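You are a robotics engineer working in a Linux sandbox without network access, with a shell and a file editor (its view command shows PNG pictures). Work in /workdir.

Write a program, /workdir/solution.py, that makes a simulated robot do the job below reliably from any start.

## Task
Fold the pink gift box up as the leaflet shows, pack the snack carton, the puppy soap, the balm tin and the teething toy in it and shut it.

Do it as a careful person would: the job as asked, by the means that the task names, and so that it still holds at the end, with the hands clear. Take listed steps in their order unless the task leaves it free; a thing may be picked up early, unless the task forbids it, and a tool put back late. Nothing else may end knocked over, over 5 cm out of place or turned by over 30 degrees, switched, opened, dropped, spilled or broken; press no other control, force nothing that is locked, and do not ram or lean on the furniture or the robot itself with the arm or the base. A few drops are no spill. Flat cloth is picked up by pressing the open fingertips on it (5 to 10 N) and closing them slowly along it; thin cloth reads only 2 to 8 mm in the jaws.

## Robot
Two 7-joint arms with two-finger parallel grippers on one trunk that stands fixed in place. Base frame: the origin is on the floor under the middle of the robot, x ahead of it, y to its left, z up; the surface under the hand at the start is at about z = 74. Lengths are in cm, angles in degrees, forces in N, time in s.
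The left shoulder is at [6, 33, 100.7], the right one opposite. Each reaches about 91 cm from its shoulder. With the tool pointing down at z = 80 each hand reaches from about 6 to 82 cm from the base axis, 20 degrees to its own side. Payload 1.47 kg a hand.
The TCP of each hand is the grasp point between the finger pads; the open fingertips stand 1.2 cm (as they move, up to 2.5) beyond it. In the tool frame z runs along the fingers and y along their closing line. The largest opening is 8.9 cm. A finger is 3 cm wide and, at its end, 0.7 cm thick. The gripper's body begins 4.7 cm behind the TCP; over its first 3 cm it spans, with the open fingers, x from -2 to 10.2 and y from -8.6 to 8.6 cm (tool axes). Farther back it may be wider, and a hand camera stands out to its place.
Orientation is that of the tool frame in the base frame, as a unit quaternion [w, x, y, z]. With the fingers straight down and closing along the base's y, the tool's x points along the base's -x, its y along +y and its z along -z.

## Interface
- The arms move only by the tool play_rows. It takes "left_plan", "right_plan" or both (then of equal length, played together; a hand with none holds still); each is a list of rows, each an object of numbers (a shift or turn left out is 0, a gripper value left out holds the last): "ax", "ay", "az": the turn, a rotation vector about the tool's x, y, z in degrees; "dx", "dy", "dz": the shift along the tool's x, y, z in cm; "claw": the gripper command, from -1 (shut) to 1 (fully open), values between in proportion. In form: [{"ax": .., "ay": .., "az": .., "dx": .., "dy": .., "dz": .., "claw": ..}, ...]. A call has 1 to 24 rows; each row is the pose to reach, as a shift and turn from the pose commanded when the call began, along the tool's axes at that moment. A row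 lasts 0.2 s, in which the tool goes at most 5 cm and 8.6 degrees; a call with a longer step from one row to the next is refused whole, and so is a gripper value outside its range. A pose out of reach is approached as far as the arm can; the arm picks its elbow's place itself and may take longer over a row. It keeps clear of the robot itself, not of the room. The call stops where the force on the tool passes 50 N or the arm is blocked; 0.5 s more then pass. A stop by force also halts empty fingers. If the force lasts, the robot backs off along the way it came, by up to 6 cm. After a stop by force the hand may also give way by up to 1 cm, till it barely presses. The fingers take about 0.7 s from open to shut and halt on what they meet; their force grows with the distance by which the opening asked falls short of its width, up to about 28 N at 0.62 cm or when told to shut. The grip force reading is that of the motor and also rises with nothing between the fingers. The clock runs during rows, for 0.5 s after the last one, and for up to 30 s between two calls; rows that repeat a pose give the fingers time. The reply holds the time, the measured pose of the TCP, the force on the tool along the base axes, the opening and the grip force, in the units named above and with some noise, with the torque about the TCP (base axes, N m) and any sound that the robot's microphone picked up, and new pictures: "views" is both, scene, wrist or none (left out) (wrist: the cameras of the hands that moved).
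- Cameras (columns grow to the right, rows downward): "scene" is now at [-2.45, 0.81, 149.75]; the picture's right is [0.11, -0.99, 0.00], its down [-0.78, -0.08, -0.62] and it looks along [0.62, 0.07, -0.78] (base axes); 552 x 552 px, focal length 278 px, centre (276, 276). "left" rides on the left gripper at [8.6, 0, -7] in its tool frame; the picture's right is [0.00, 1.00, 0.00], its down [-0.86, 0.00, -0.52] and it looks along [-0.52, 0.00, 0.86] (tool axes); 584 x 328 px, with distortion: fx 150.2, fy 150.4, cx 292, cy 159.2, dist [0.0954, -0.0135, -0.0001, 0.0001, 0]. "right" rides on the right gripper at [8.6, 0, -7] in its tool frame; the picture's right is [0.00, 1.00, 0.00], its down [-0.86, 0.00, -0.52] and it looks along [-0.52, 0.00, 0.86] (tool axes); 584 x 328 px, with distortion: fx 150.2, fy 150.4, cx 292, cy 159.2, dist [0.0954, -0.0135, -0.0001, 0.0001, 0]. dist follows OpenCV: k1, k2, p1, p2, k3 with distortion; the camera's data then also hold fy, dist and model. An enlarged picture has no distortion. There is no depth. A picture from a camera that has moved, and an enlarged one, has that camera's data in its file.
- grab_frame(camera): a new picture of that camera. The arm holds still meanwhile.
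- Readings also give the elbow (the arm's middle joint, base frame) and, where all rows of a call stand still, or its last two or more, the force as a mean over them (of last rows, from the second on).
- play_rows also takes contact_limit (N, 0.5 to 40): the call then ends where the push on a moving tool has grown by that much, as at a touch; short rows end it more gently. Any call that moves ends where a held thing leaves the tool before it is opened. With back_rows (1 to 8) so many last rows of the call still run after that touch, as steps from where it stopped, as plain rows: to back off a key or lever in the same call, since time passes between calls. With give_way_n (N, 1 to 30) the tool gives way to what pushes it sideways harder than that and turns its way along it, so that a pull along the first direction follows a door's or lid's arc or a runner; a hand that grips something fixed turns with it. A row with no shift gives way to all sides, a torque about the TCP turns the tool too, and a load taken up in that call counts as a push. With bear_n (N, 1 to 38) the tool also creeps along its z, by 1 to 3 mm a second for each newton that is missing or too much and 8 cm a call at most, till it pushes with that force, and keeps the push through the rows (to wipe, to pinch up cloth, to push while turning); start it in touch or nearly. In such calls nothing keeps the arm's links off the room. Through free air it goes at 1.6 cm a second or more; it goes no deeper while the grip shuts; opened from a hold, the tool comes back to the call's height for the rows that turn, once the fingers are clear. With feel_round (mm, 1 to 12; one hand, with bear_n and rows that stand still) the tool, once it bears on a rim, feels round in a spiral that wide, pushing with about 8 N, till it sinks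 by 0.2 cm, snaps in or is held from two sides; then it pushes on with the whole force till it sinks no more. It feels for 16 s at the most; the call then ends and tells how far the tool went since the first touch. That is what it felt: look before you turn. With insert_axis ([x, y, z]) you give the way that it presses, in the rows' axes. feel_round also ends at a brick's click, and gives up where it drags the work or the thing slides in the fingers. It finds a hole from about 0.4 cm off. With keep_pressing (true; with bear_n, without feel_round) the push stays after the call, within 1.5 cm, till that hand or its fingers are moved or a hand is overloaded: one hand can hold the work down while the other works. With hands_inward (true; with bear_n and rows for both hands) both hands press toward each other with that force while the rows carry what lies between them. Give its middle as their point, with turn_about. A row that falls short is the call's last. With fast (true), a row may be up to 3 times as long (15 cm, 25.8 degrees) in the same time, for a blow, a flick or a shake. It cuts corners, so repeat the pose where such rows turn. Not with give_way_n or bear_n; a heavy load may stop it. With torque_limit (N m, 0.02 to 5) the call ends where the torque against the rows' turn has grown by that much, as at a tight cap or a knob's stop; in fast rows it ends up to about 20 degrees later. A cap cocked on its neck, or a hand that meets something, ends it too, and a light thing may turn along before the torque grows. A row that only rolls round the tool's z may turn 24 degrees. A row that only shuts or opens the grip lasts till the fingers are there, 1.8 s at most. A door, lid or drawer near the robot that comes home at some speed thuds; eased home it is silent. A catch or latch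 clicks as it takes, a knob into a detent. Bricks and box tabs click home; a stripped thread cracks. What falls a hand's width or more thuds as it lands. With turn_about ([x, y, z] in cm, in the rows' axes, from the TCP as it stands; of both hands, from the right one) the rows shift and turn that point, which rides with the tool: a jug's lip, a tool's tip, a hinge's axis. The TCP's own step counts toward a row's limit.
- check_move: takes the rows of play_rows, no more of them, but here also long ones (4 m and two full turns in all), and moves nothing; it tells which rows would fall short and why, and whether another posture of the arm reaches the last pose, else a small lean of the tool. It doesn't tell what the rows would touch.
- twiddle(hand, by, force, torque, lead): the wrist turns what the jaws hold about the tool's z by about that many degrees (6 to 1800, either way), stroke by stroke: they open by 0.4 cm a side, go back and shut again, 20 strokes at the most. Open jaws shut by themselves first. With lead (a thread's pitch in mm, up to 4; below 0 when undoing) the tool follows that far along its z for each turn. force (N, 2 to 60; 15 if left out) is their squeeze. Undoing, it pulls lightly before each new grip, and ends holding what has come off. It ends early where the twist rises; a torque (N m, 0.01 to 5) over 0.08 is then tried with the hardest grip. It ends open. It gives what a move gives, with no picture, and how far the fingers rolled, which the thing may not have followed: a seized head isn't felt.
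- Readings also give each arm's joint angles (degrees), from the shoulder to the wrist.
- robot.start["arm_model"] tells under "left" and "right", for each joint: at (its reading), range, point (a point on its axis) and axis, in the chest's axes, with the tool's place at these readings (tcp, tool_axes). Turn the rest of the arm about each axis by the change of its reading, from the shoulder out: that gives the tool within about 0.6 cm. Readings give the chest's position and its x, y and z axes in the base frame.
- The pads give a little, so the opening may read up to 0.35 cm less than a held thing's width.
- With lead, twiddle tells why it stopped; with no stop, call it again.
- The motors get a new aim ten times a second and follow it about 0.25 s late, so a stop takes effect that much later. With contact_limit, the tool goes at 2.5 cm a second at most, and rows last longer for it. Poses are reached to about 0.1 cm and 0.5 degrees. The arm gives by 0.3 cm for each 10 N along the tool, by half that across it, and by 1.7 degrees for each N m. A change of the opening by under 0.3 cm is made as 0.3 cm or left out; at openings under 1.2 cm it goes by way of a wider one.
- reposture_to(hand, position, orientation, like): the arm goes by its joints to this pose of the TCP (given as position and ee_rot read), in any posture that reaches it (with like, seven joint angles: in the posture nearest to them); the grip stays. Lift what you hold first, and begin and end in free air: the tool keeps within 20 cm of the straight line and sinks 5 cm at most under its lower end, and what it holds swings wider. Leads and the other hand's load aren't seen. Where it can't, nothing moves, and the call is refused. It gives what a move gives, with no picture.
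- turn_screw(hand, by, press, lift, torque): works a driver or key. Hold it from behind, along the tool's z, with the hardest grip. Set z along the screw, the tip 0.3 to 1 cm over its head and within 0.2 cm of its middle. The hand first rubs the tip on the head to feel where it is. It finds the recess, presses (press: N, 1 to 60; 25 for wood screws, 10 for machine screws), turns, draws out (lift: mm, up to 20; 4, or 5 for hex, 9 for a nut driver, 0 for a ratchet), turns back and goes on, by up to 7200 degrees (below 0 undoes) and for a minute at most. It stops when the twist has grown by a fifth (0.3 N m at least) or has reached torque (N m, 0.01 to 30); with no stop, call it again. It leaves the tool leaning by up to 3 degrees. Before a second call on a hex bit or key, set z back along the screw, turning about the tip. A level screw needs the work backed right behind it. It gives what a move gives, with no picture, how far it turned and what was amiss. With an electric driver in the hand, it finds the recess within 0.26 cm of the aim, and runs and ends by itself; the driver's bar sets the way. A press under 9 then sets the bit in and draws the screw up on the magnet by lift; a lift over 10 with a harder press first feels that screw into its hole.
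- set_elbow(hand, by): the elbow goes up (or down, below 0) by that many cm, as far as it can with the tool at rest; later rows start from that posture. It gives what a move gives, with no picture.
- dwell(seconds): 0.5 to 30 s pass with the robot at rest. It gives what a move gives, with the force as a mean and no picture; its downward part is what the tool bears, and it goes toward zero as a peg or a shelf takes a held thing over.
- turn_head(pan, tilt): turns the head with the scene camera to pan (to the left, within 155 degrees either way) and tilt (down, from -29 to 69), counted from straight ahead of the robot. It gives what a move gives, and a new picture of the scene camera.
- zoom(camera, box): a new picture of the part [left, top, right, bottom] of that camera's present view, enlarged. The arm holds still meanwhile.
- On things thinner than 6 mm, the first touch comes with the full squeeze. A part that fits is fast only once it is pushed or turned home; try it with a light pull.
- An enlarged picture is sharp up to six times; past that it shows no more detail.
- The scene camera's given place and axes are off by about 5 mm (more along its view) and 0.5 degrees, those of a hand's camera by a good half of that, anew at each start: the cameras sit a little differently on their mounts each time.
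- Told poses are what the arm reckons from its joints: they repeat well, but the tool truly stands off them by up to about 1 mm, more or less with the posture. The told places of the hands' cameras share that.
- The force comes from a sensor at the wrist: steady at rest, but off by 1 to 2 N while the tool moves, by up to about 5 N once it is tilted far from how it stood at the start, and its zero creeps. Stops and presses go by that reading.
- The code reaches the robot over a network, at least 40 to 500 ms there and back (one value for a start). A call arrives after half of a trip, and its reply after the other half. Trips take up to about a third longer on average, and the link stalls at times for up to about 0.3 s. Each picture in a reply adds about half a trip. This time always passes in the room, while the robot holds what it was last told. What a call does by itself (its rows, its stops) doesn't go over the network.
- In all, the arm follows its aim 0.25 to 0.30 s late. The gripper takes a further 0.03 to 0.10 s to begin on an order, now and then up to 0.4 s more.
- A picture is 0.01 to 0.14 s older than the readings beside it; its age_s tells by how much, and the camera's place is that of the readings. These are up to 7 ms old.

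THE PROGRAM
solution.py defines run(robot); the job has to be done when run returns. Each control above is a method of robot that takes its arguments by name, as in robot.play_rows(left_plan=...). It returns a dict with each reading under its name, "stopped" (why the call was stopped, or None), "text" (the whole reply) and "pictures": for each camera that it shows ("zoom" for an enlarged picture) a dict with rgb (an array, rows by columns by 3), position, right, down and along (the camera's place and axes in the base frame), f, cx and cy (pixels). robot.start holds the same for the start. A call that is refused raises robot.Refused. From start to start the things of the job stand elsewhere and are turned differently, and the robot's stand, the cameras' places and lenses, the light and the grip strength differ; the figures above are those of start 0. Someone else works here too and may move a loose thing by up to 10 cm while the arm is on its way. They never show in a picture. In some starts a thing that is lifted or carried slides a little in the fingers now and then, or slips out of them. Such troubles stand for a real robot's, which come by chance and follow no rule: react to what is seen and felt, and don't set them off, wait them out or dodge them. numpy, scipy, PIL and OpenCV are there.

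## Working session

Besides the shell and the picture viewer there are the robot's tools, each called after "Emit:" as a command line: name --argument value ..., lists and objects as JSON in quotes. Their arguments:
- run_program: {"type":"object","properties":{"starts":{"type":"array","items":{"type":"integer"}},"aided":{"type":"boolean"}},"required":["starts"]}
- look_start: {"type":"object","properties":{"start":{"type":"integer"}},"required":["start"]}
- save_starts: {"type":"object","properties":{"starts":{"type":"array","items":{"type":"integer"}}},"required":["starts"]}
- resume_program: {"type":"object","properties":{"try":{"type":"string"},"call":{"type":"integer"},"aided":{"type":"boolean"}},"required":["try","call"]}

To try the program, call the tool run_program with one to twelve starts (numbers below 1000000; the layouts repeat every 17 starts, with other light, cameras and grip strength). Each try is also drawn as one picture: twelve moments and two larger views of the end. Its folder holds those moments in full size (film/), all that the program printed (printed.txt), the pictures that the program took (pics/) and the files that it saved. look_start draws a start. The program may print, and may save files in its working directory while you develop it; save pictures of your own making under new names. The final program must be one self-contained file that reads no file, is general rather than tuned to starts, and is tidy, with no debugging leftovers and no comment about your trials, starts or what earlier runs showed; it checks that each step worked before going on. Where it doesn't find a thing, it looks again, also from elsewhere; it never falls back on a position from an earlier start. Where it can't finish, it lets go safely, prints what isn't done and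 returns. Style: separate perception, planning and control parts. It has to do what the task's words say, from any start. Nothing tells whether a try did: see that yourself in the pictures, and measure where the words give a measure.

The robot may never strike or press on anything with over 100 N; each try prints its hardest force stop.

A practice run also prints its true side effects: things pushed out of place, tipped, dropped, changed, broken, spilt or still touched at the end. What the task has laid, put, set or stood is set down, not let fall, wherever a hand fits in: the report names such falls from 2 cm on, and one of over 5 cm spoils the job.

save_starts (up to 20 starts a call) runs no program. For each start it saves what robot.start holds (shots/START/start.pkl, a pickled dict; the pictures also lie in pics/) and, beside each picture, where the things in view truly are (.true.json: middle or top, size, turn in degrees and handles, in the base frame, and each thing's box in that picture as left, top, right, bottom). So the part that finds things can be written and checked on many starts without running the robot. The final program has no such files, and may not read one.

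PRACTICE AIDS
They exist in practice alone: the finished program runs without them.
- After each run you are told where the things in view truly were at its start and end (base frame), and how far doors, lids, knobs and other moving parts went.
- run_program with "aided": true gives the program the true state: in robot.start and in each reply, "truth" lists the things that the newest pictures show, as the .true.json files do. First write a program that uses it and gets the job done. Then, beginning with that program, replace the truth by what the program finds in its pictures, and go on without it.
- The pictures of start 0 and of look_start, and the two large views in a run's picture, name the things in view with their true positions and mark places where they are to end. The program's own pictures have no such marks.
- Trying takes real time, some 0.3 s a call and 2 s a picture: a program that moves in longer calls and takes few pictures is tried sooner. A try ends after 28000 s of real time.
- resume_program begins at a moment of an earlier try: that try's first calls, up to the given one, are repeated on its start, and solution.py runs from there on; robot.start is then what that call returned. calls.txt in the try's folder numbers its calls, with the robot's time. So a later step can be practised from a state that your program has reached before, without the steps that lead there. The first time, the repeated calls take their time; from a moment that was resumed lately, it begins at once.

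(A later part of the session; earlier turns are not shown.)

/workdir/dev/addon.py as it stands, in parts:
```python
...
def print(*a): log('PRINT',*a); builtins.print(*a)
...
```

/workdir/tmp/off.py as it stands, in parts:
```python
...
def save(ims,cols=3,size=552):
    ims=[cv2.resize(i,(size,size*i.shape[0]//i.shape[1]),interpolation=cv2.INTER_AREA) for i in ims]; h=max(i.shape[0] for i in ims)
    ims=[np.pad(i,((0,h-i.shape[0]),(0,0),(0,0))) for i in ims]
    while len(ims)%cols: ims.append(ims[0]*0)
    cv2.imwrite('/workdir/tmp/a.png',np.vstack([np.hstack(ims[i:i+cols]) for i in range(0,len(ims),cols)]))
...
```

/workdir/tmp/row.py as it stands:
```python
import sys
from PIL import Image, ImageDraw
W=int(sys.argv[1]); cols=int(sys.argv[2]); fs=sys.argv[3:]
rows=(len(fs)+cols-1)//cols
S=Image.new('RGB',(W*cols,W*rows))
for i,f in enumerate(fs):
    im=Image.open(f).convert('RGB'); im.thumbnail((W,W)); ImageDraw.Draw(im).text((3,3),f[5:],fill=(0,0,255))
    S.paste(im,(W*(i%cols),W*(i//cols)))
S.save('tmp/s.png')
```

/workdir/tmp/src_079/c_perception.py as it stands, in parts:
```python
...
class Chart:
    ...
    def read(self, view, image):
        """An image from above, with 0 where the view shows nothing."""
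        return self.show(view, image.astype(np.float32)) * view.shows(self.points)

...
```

View /workdir/tmp/s.png

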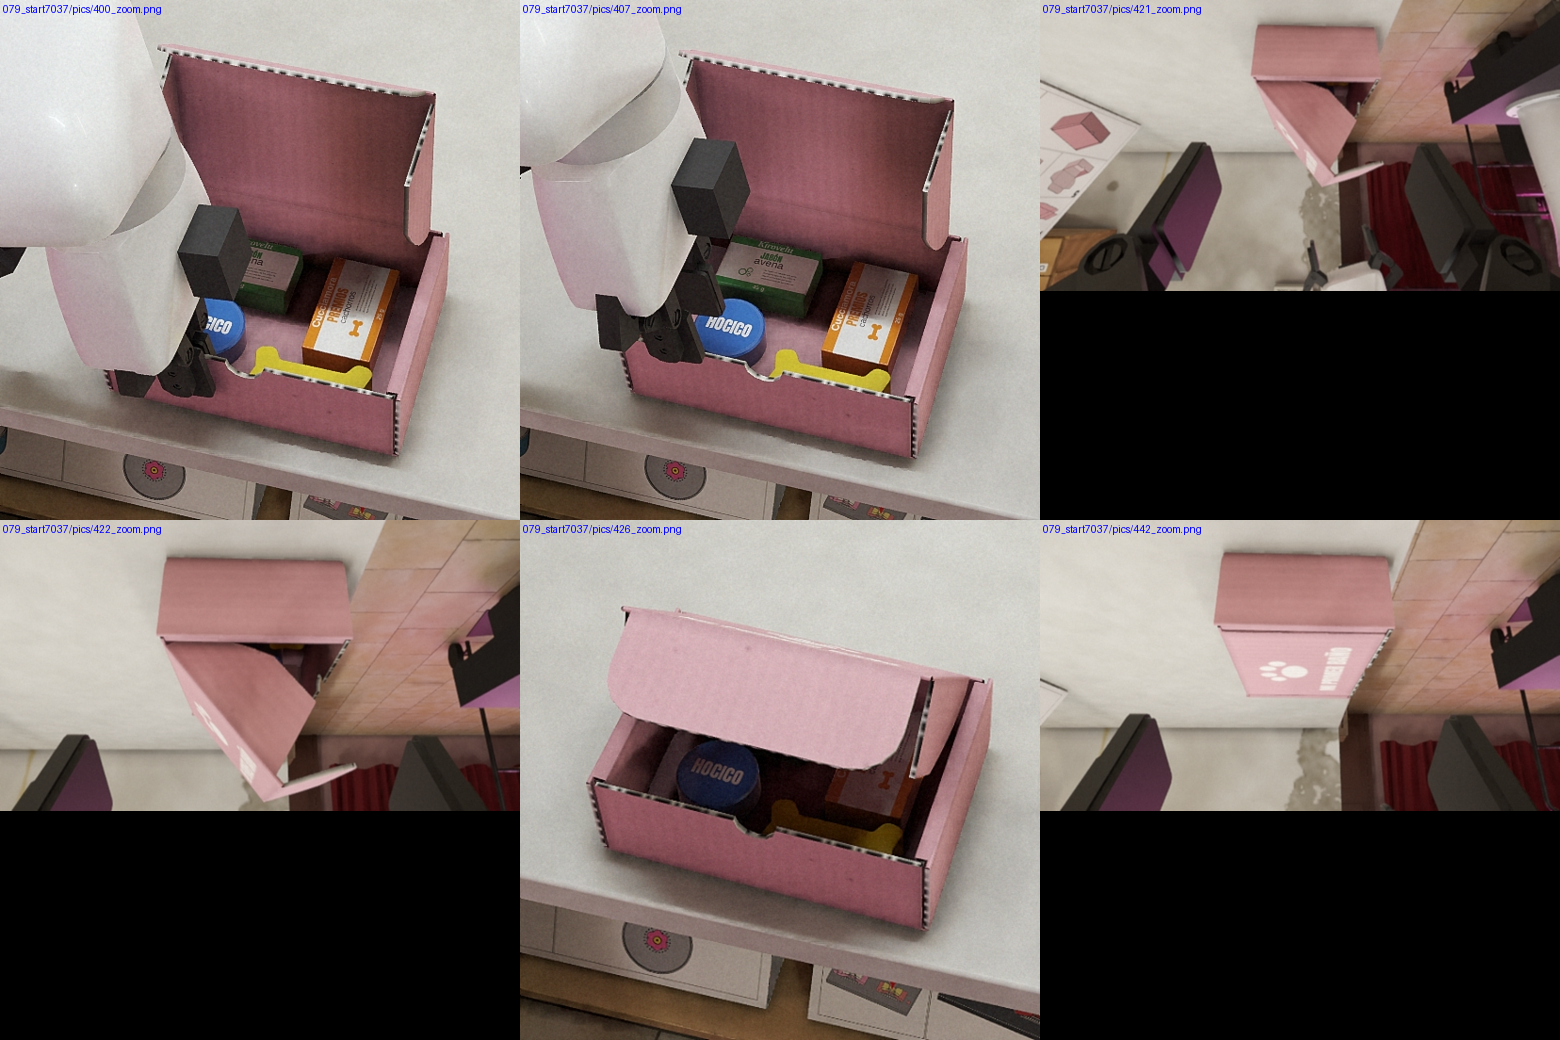

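View /workdir/runs/079_start7037/film.png

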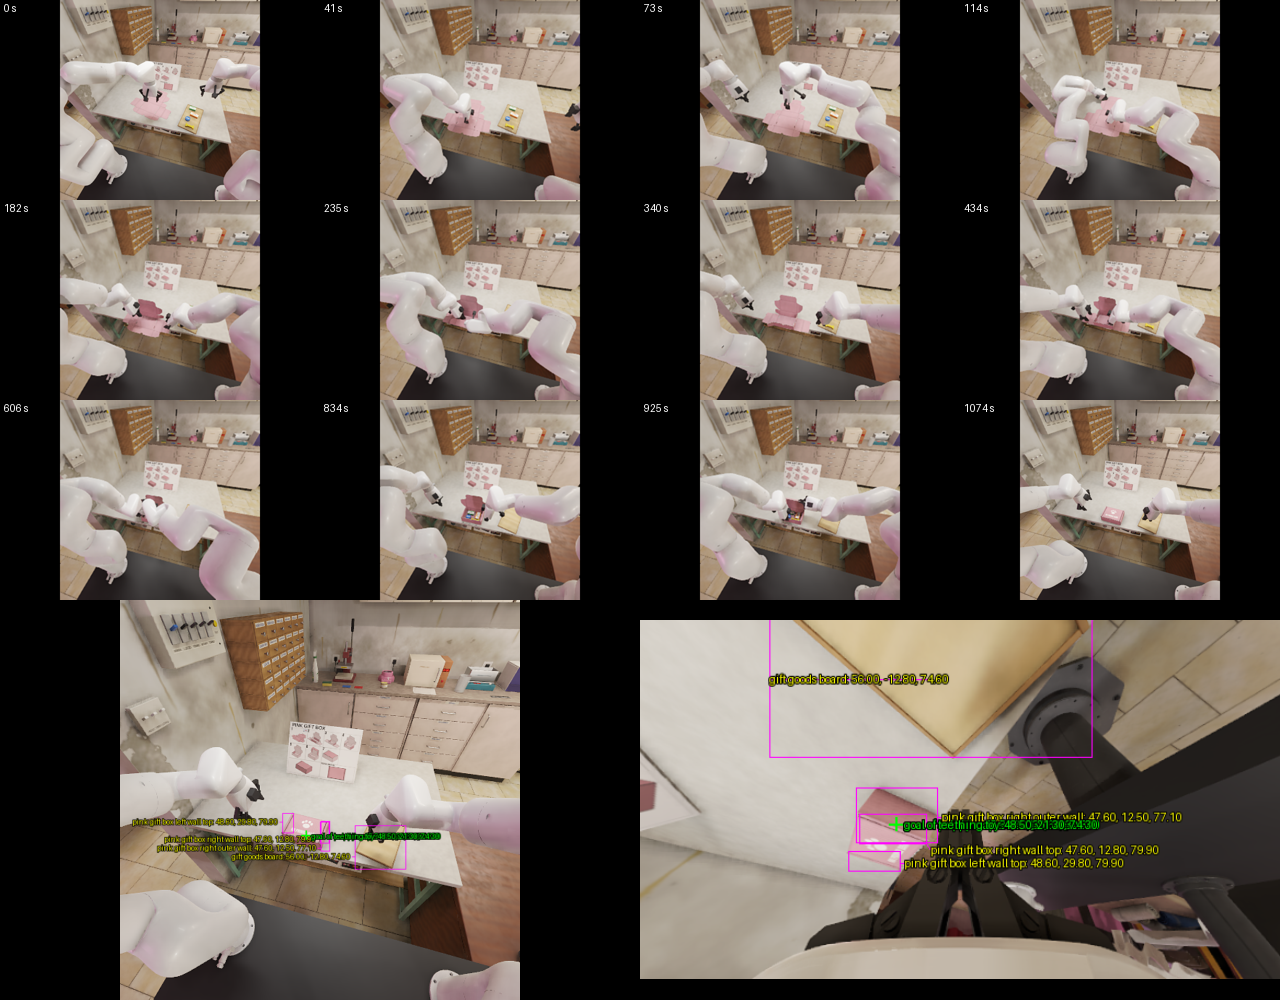

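```bash
cd /workdir && python3 - <<'E'
import glob,json,os
from PIL import Image, ImageDraw
ds=sorted(glob.glob('runs/079*'))
W=400
S=Image.new('RGB',(W*4,330*3))
for i,d in enumerate(ds):
    f=sorted(glob.glob(d+'/pics/*_zoom.png'))[-1]
    im=Image.open(f).convert('RGB'); w,h=im.size
    im=im.crop((int(w*.31),0,int(w*.73),int(h*.62))).resize((W,330),Image.LANCZOS)
    ImageDraw.Draw(im).text((3,3),d[-4:],fill=(0,0,255)); S.paste(im,(W*(i%4),330*(i//4)))
S.save('tmp/e.png')
E
sed -n 318,345p runs/079_start7015/calls.txt; ls runs/079_start7015/pics | grep "^3[2-4].*png"
python3 tmp/row.py 520 3 runs/079_start7015/pics/{325,327,330,336,338,342}_zoom.png
grep -n "def pick\|def grasp\|def take\|def pack\|def carry" solution.py
```

```text
318 702.0 s play_rows
319 703.4 s play_rows
320 704.7 s play_rows
321 704.8 s zoom
322 706.5 s reposture_to
323 707.7 s play_rows
324 712.0 s play_rows
325 717.4 s play_rows
326 719.0 s play_rows
327 720.5 s play_rows
328 721.8 s play_rows
329 730.4 s dwell
330 732.5 s play_rows
331 732.6 s zoom
332 733.5 s play_rows
333 735.1 s play_rows
334 736.0 s play_rows
335 738.2 s play_rows
336 739.9 s reposture_to
337 741.4 s play_rows
338 743.6 s play_rows
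339 743.6 s zoom
340 747.3 s play_rows
341 748.7 s play_rows
342 750.1 s play_rows
343 750.1 s zoom
344 752.6 s reposture_to
345 753.9 s play_rows
322_zoom.png
325_zoom.png
327_zoom.png
330_zoom.png
336_zoom.png
338_zoom.png
342_zoom.png
346_zoom.png
245:    def carry(self, points, owners):
1755:    def pick(self, found, grip):
1767:    def carry(self, way):
1808:    def pack(self, good, attempt):
```

View /workdir/tmp/e.png

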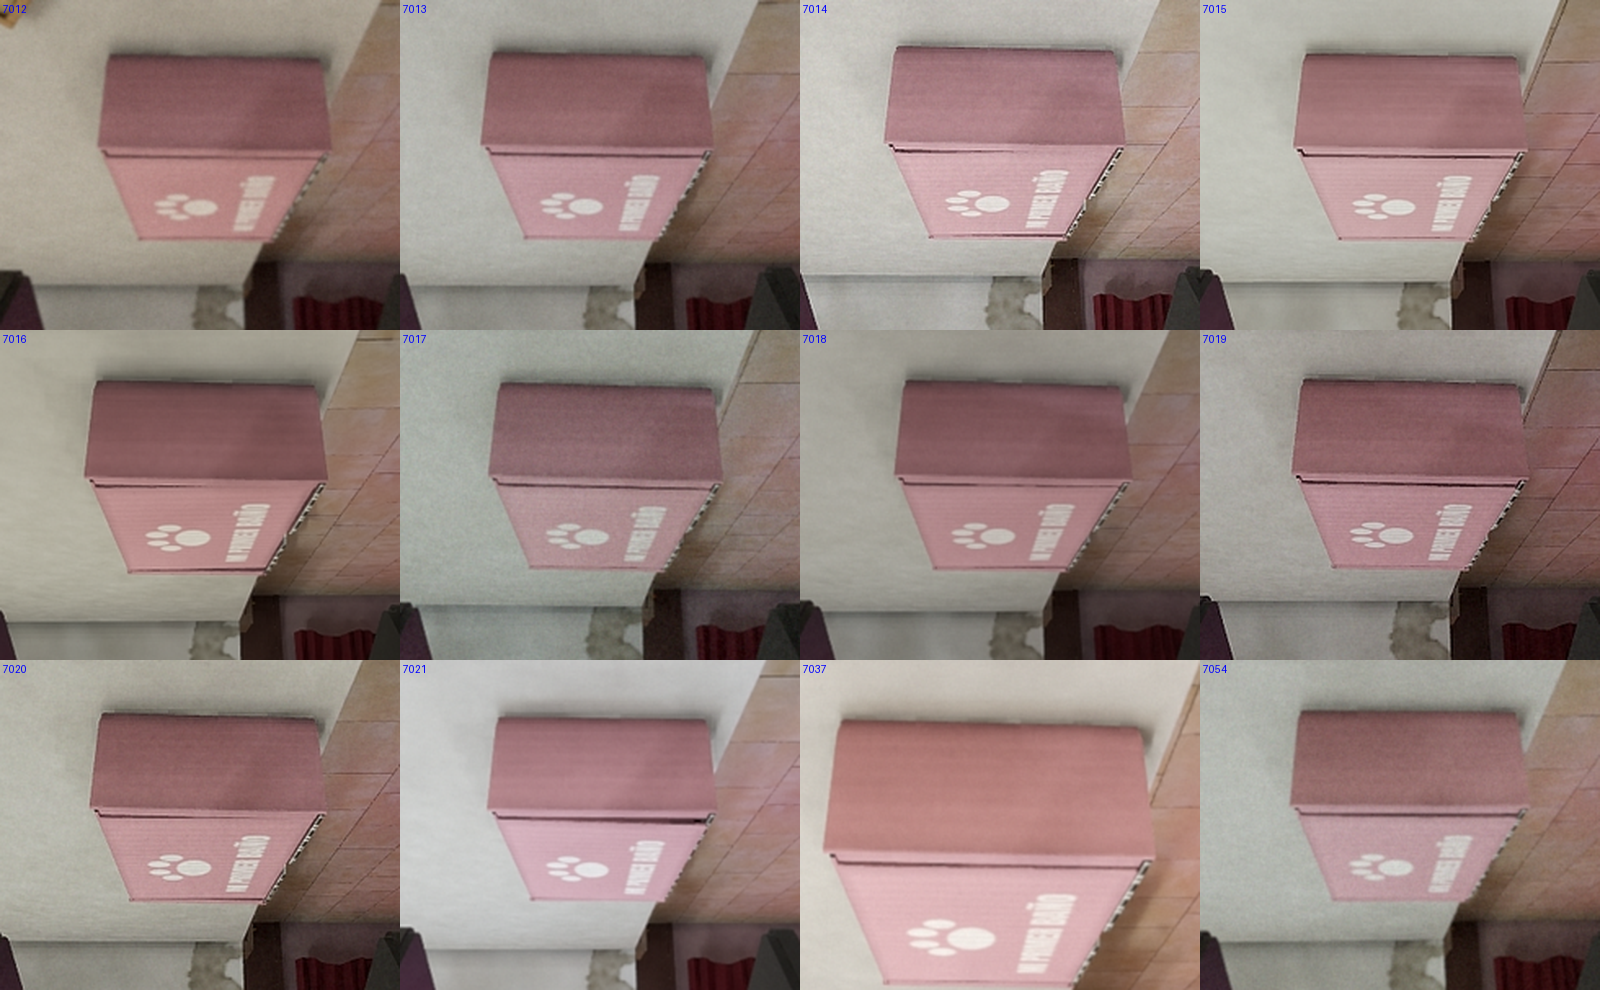

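View /workdir/tmp/s.png

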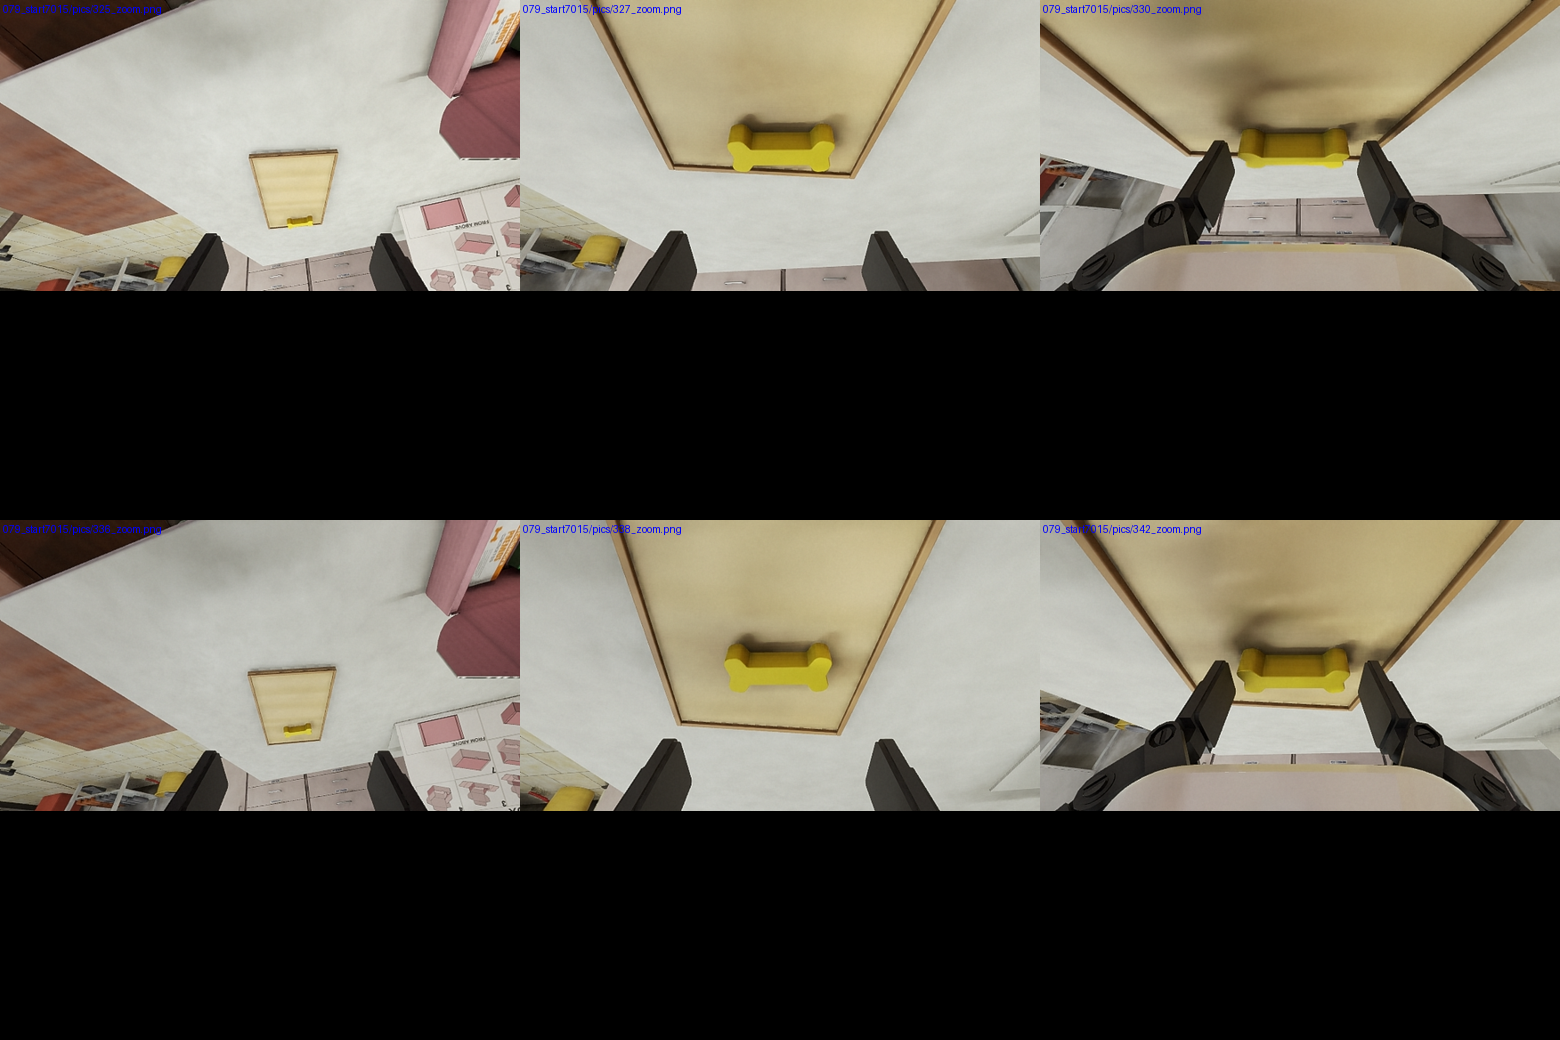

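```bash
cd /workdir && sed -n 1695,1850p solution.py; grep -n -i "open(\|imwrite\|\.save(\|pickle\|truth\|debug\|todo" solution.py; grep -n "print(" solution.py; cmp solution.py runs/079_start7054/solution.py && echo same
```

```text
        """Look for a good and its waiting neighbours from the hand, then from the head."""
        bench, chart = self.bench, self.bench.table_top
        self.hand.rise_to(22)
        self.hand.travel(Pose(vec(bench.edge.origin[0] + 8, -14, TABLE + 24), leaning(-25, 0, 165), OPEN))
        self.hand.untwist()
        view = self.link.look('right', chart.points[chart.y < 5])
        seen = [find_good(good, view, chart)]
        self.neighbours = list(filter(None, (find_good(other, view, chart) for other in self.waiting)))
        if not seen[0] or seen[0].merit < 0.35:
            bench.stand_aside()
            seen.append(find_good(good, bench.look_at_table(), chart))
        return max(filter(None, seen), key=lambda found: found.merit, default=None)

    def sight(self, good, point, surface=None):
        """Look for a good near a point, from the hand."""
        view = self.link.look('right', point[None], 10)
        return find_good(good, view, self.bench.table_top.part(point, 15), surface)

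    def approach(self, slot, found):
        """Go above a good till it is seen where it was thought to be; gives that sighting and the grip."""
        grip = None
        for attempt in range(5):
            grip = found and plan_grip(slot, found.frame, self.neighbours, self.hand.arm, like=grip)
            if not grip:
                break
            shift = plan_room(self.bench.box, grip)
            if shift:
                self.bench.bring_box(self.bench.box.moved(-shift - 1, 0))
            above = shifted(grip, 0, 0, 7)._replace(w=OPEN)
            if attempt and norm(above.p - self.hand.pose().p) < 0.6:
                return found, grip
            if norm(to_turn(above.R.T @ self.hand.aim.R)) > 30:
                self.hand.rise_to(18)
                self.hand.reposture(shifted(above, -5, 0, 7))
            self.hand.travel(above)
            found = self.sight(found.good, found.frame.origin + Z)
        return found, None

    def pull_clear(self, slot, found):
        """Drag a good that can't be gripped a little way, under the shut fingertips."""
        hand = self.hand
        found, touch = self.approach(slot._replace(across=None, width=0, pitch=10), found)
        if touch:
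            hand.set_opening(0)
            hand.move([touch], step=0.4, contact_limit=2)
            pull = plan_pull(found.frame.origin, self.neighbours, self.bench.box)
            hand.bear(4, way=[Pose(), Pose(), shifted(hand.aim, *pull)], step=0.4)

    def holds(self):
        return self.hand.reading('gripper_force') > 2.5

    def has_moved(self, found):
        """Look between the fingers; but if the good is then seen at the same place from above, trust that."""
        place = found.frame.origin
        if any(norm(place - earlier) < 0.7 for earlier in self.visited):
            return False
        self.visited.append(place)
        now = self.sight(found.good, place + Z, found.on)
        return now is not None and norm(now.frame.origin - place) > 1.5

    def pick(self, found, grip):
        """Grip a good lightly, if it still lies where the fingers come down."""
        hand, wide = self.hand, min(OPEN, grip.w + JAW_PLAY)
        hand.move([shifted(grip, 0, 0, 4)._replace(w=wide)])
        hand.move([grip._replace(w=wide)], step=0.4, contact_limit=4)
        if hand.pose().p[2] < grip.p[2] + 0.7 and not self.has_moved(found):
            w = hand.set_opening(grip.w - 0.35)
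            if self.holds() and abs(w - grip.w) < 0.45:
                return True
        hand.set_opening(wide)
        return False

    def carry(self, way):
        return self.hand.move(way, step=2, turn=6, carrying=True) and self.holds()

    def lay(self, slot):
        """Carry a good low to the side of the box, lift it over the wall and set it down."""
        bench, hand, goal = self.bench, self.hand, laying_pose(slot)._replace(w=None)
        if not hand.shift(2.8 * Z, step=1, carrying=True):
            return False
        if not self.carry(plan_carry(hand.aim, hand.joints()[6], bench.box, self.neighbours, hand.arm)):
            return False
        bench.track()
        way = [goal._replace(p=vec(17, -2, goal.p[2] + 4)), goal._replace(p=vec(15, -2, goal.p[2] + 7.5))]
        for inward in (0, 0.8, 1.6):
            spot = shifted(goal, *(-inward * unit(vec(slot.u, slot.v, 0))))
            if not self.carry(map(bench.box.pose_to_base, [*way, shifted(spot, 0, -0.3, 7.5)])):
                return False
            descent = shifted(spot, 0, -0.3, 2.6), shifted(spot, 0, 0, 2.3), shifted(spot, 0, 0, -0.15)
            bench.move(RIGHT, *descent, step=0.3, contact_limit=2, carrying=True)
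            if bench.pose(RIGHT).p[2] < goal.p[2] + 3.3:
                hand.move([Pose(w=w) for w in sweep(slot.width, slot.width + 0.7, 0.35)])
                bench.shift(RIGHT, -np.sign(slot.u) * 0.3, 0, 3, step=1)
                return True
            way = [shifted(spot, 0, -0.3, 7.5)]
        return False

    def put_aside(self):
        """Set a good that is still in the hand down beside the box."""
        hand, height = self.hand, self.hand.aim.p[2] - TABLE
        hand.move([Pose(self.bench.box.to_base(BESIDE_BOX + height * Z))], step=2)
        hand.shift((2 - height) * Z, step=0.4, contact_limit=2)
        hand.set_opening(OPEN)

    def is_packed(self, good):
        bench, above = self.bench, Pose(vec(1, -1, 16), leaning(0, -10, -90), OPEN)
        self.hand.rise_to(14)
        if bench.pose(RIGHT).p[0] > 10:
            bench.travel(RIGHT, shifted(above, 27, -2, 4))
        bench.move(RIGHT, above)
        found = self.sight(good, bench.box.to_base(1.3 * Z), 'box')
        return found is not None and bench.box.encloses(found.frame.origin)

    def pack(self, good, attempt):
        slot = SLOTS[good.name]
        found = self.search(good)
        outside = found and not self.bench.box.encloses(found.frame.origin)
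        self.bench.realign(10)
        if outside:
            if attempt % 4 == 3 or not plan_grip(slot, found.frame, self.neighbours, self.hand.arm):
                self.pull_clear(slot, found)
                return False
            found, grip = self.approach(slot, found)
            if not (grip and self.pick(found, grip) and self.lay(slot)):
                if self.holds():
                    self.put_aside()
                return False
        return self.is_packed(good)

    def run(self):
        while self.waiting:
            good, attempts = self.waiting.pop(0), itertools.count()
            insist(f'pack the {good.name}', lambda: self.pack(good, next(attempts)), 10)
        self.bench.shift(RIGHT, 20, -3, 0)
        self.bench.park(RIGHT)


class Closer:
    """Folds the lid's wings and tuck flap, and shuts the lid with them inside."""

    def __init__(self, bench):
        self.bench, self.hands, self.wait = bench, bench.hands, bench.link.wait

    def hold_front(self, side):
        """Hold the box down by its front wall."""
        insist('take hold of the front wall', lambda: self.bench.pinch_front(side))
        self.hands[side].hold_down(15)
        self.bench.track()

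    def fold_wing(self, side):
        bench, name = self.bench, f'{HAND[side]} wing'
        first = max(0, bench.box[name] - 20)

        def pose(angle):
            return with_lid(bench.box, wing_pose(side, angle))

1965:            print(f'Not done: {", ".join(list(steps)[index:])} ({trouble}).')
1967:    print('The gift box is folded, packed and shut.')
same
```

```bash
cd /workdir && python3 - <<'E'
import glob,os
d='runs/079_start7015'
fs=[os.path.basename(f)[:3] for f in sorted(glob.glob(d+'/pics/*_zoom.png'))]
L=open(d+'/calls.txt').read().splitlines()
z=[i for i,l in enumerate(L) if l.endswith('zoom')]
print(len(fs),len(z))
m=dict(zip(z,fs))
a=z[fs.index('327')]; b=z[fs.index('346')]
for i in range(a,b+1): print(L[i],m.get(i,''))
E
```

```text
68 68
284 638.5 s zoom 327
285 640.0 s play_rows 
286 642.6 s play_rows 
287 642.7 s zoom 330
288 644.5 s play_rows 
289 645.7 s play_rows 
290 647.3 s play_rows 
291 648.7 s play_rows 
292 651.4 s play_rows 
293 651.5 s zoom 336
294 654.6 s play_rows 
295 654.6 s zoom 338
296 656.4 s play_rows 
297 659.8 s play_rows 
298 659.8 s zoom 342
299 661.1 s play_rows 
300 662.3 s play_rows 
301 667.0 s play_rows 
302 667.1 s zoom 346
```

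```bash
cd /workdir && cmp solution.py tmp/solution_079.py && printf 'def run(robot):\n    print(robot.start["stopped"])\n    print(robot.start["text"])\n' > solution.py
```

```text
(no output)
```

Emit:
resume_program --try "079_start7015" --call 290

```text
start 7015: the program ran to its end; ended at 647 s after 0 calls; force stops 0; side effects: none; picture: runs/080_start7015/film.png
truly, at the start (base frame, cm): pink gift box middle [55.6, 21.8, 74.1], turned -101.0 degrees; snack carton middle [71.7, -17.2, 75.8], turned 72.0 degrees; pink gift box inside top [56.0, 21.7, 74.3], turned -101.0 degrees; puppy soap middle [64.0, -18.7, 75.7], turned 79.0 degrees; balm tin middle [77.2, -22.8, 75.7], turned 75.0 degrees; teething toy middle [84.4, -20.8, 75.7], turned 80.0 degrees; pink gift box front wall middle [47.0, 23.5, 74.1], turned to 0.0 degrees (shut 90.0, open 0.0); pink gift box right front ear middle [44.9, 12.6, 74.1], turned to -0.0 degrees (shut 90.0, open 0.0); pink gift box left front ear middle [49.2, 34.4, 74.1], turned to -0.0 degrees (shut 90.0, open 0.0); pink gift box right outer wall middle [53.3, 10.2, 74.1], turned to -0.0 degrees (shut 90.0, open 0.0); pink gift box left outer wall middle [57.9, 33.3, 74.1], turned to -0.0 degrees (shut 90.0, open 0.0); pink gift box right wall top middle [52.6, 7.1, 74.1], turned to 0.0 degrees (shut 90.0, open 0.0); pink gift box back wall middle [64.2, 20.0, 74.1], turned to -0.0 degrees (shut 90.0, open 0.0); pink gift box left wall top middle [58.5, 36.5, 74.1], turned to 0.0 degrees (shut 90.0, open 0.0); pink gift box right inner wall middle [52.0, 4.0, 74.1], turned to 0.0 degrees (shut 90.0, open 0.0); pink gift box right back ear middle [61.9, 9.2, 74.1], turned to 0.0 degrees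 (shut 90.0, open 0.0)
truly, at the end (base frame, cm): pink gift box middle [47.8, 14.0, 74.1], turned -90.0 degrees; snack carton middle [49.8, 10.2, 75.3], turned -1.0 degrees; pink gift box inside top [48.2, 14.0, 74.3], turned -90.0 degrees; puppy soap middle [51.0, 17.4, 75.2], turned 89.0 degrees; balm tin middle [46.5, 17.8, 75.2], turned 104.0 degrees; teething toy middle [79.8, -19.8, 75.7], turned 82.0 degrees; gift goods board middle [74.2, -19.3, 74.6], turned 75.0 degrees; pink gift box left lid wing middle [53.9, 23.8, 85.8], turned to 0.0 degrees (shut 90.0, open 0.0); pink gift box left wall top middle [47.9, 22.5, 79.9], turned to 94.4 degrees (shut 90.0, open 0.0); pink gift box left outer wall middle [47.9, 22.9, 77.1], turned to 89.6 degrees (shut 90.0, open 0.0); pink gift box left front ear middle [44.6, 22.6, 76.9], turned to 89.5 degrees (shut 90.0, open 0.0); pink gift box left inner wall middle [47.9, 22.2, 77.0], turned to 86.0 degrees (shut 90.0, open 0.0); pink gift box left back ear middle [51.2, 22.5, 76.9], turned to 89.5 degrees (shut 90.0, open 0.0); pink gift box tuck flap middle [53.8, 14.0, 94.0], turned to 1.1 degrees (shut 90.0, open 0.0); pink gift box lid middle [53.8, 14.0, 85.7], turned to 0.2 degrees (shut 90.0, open 0.0); pink gift box front wall middle [41.9, 14.1, 77.0], turned to 89.4 degrees (shut 90.0, open 0.0)
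truly, parts that move: pink gift box front wall turns from 90 (shut) to 0 (open) degrees: 0 at the start, -0.2 to 151.5 on the way, 89.4 at the end; pink gift box right front ear turns from 90 (shut) to 0 (open) degrees: -0 at the start, -47.1 to 151.8 on the way, 89.5 at the end; pink gift box left front ear turns from 90 (shut) to 0 (open) degrees: -0 at the start, -47.1 to 150.8 on the way, 89.5 at the end; pink gift box right outer wall turns from 90 (shut) to 0 (open) degrees: -0 at the start, -0 to 90.5 on the way, 89.6 at the end; pink gift box left outer wall turns from 90 (shut) to 0 (open) degrees: -0 at the start, -0 to 90.4 on the way, 89.6 at the end; pink gift box right wall top turns from 90 (shut) to 0 (open) degrees: 0 at the start, -0.4 to 127.9 on the way, 94 at the end; pink gift box back wall turns from 90 (shut) to 0 (open) degrees: -0 at the start, -0.8 to 150.1 on the way, 89.4 at the end; pink gift box left wall top turns from 90 (shut) to 0 (open) degrees: 0 at the start, 0 to 127.8 on the way, 94.4 at the end
stopped in row 6 (right hand): the held thing left the tool; the commanded pose is now the measured one
t: 647.3
left_position: [44.02, 40.93, 90.04]
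left_ee_rot: [0.11, 0.858, 0.497, -0.066]
left_ft_force: [-1.0, -0.4, 0.1]
left_wrist_torque: [0.06, -0.13, 0.04]
left_width: 0.0
left_gripper_force: 22.9
left_joint angles: [-3.2, -7.0, -15.4, 135.9, 14.5, 56.7, 33.2]
left_elbow: [7.39, 34.52, 130.39]
right_position: [73.92, -18.52, 80.37]
right_ee_rot: [0.217, 0.061, 0.974, -0.014]
right_ft_force: [0.4, -0.5, -0.2]
right_wrist_torque: [0.08, 0.02, 0.02]
right_width: 6.66
right_gripper_force: 0.0
right_joint angles: [27.2, 42.8, -16.2, 94.6, 2.1, 20.8, -157.2]
right_elbow: [27.68, -23.51, 118.8]
right joints allow a turn about the tool's z of: [360.0, -50.0]
chest position: [-0.0, -0.01, 100.71]
chest axes: [[1.0, 0.0, 0.0], [0.0, 1.0, 0.0001], [0.0, -0.0001, 1.0]]
head pan, tilt: [9.8, 51.9]
stopped in row 6 (right hand): the held thing left the tool; the commanded pose is now the measured one
```

```bash
cd /workdir && cp tmp/solution_079.py solution.py && cmp solution.py runs/079_start7054/solution.py && echo restored && wc -l solution.py && python3 -c "import solution; print(solution.run)"
```

```text
restored
1967 solution.py
<function run at 0x7f5848818040>
```

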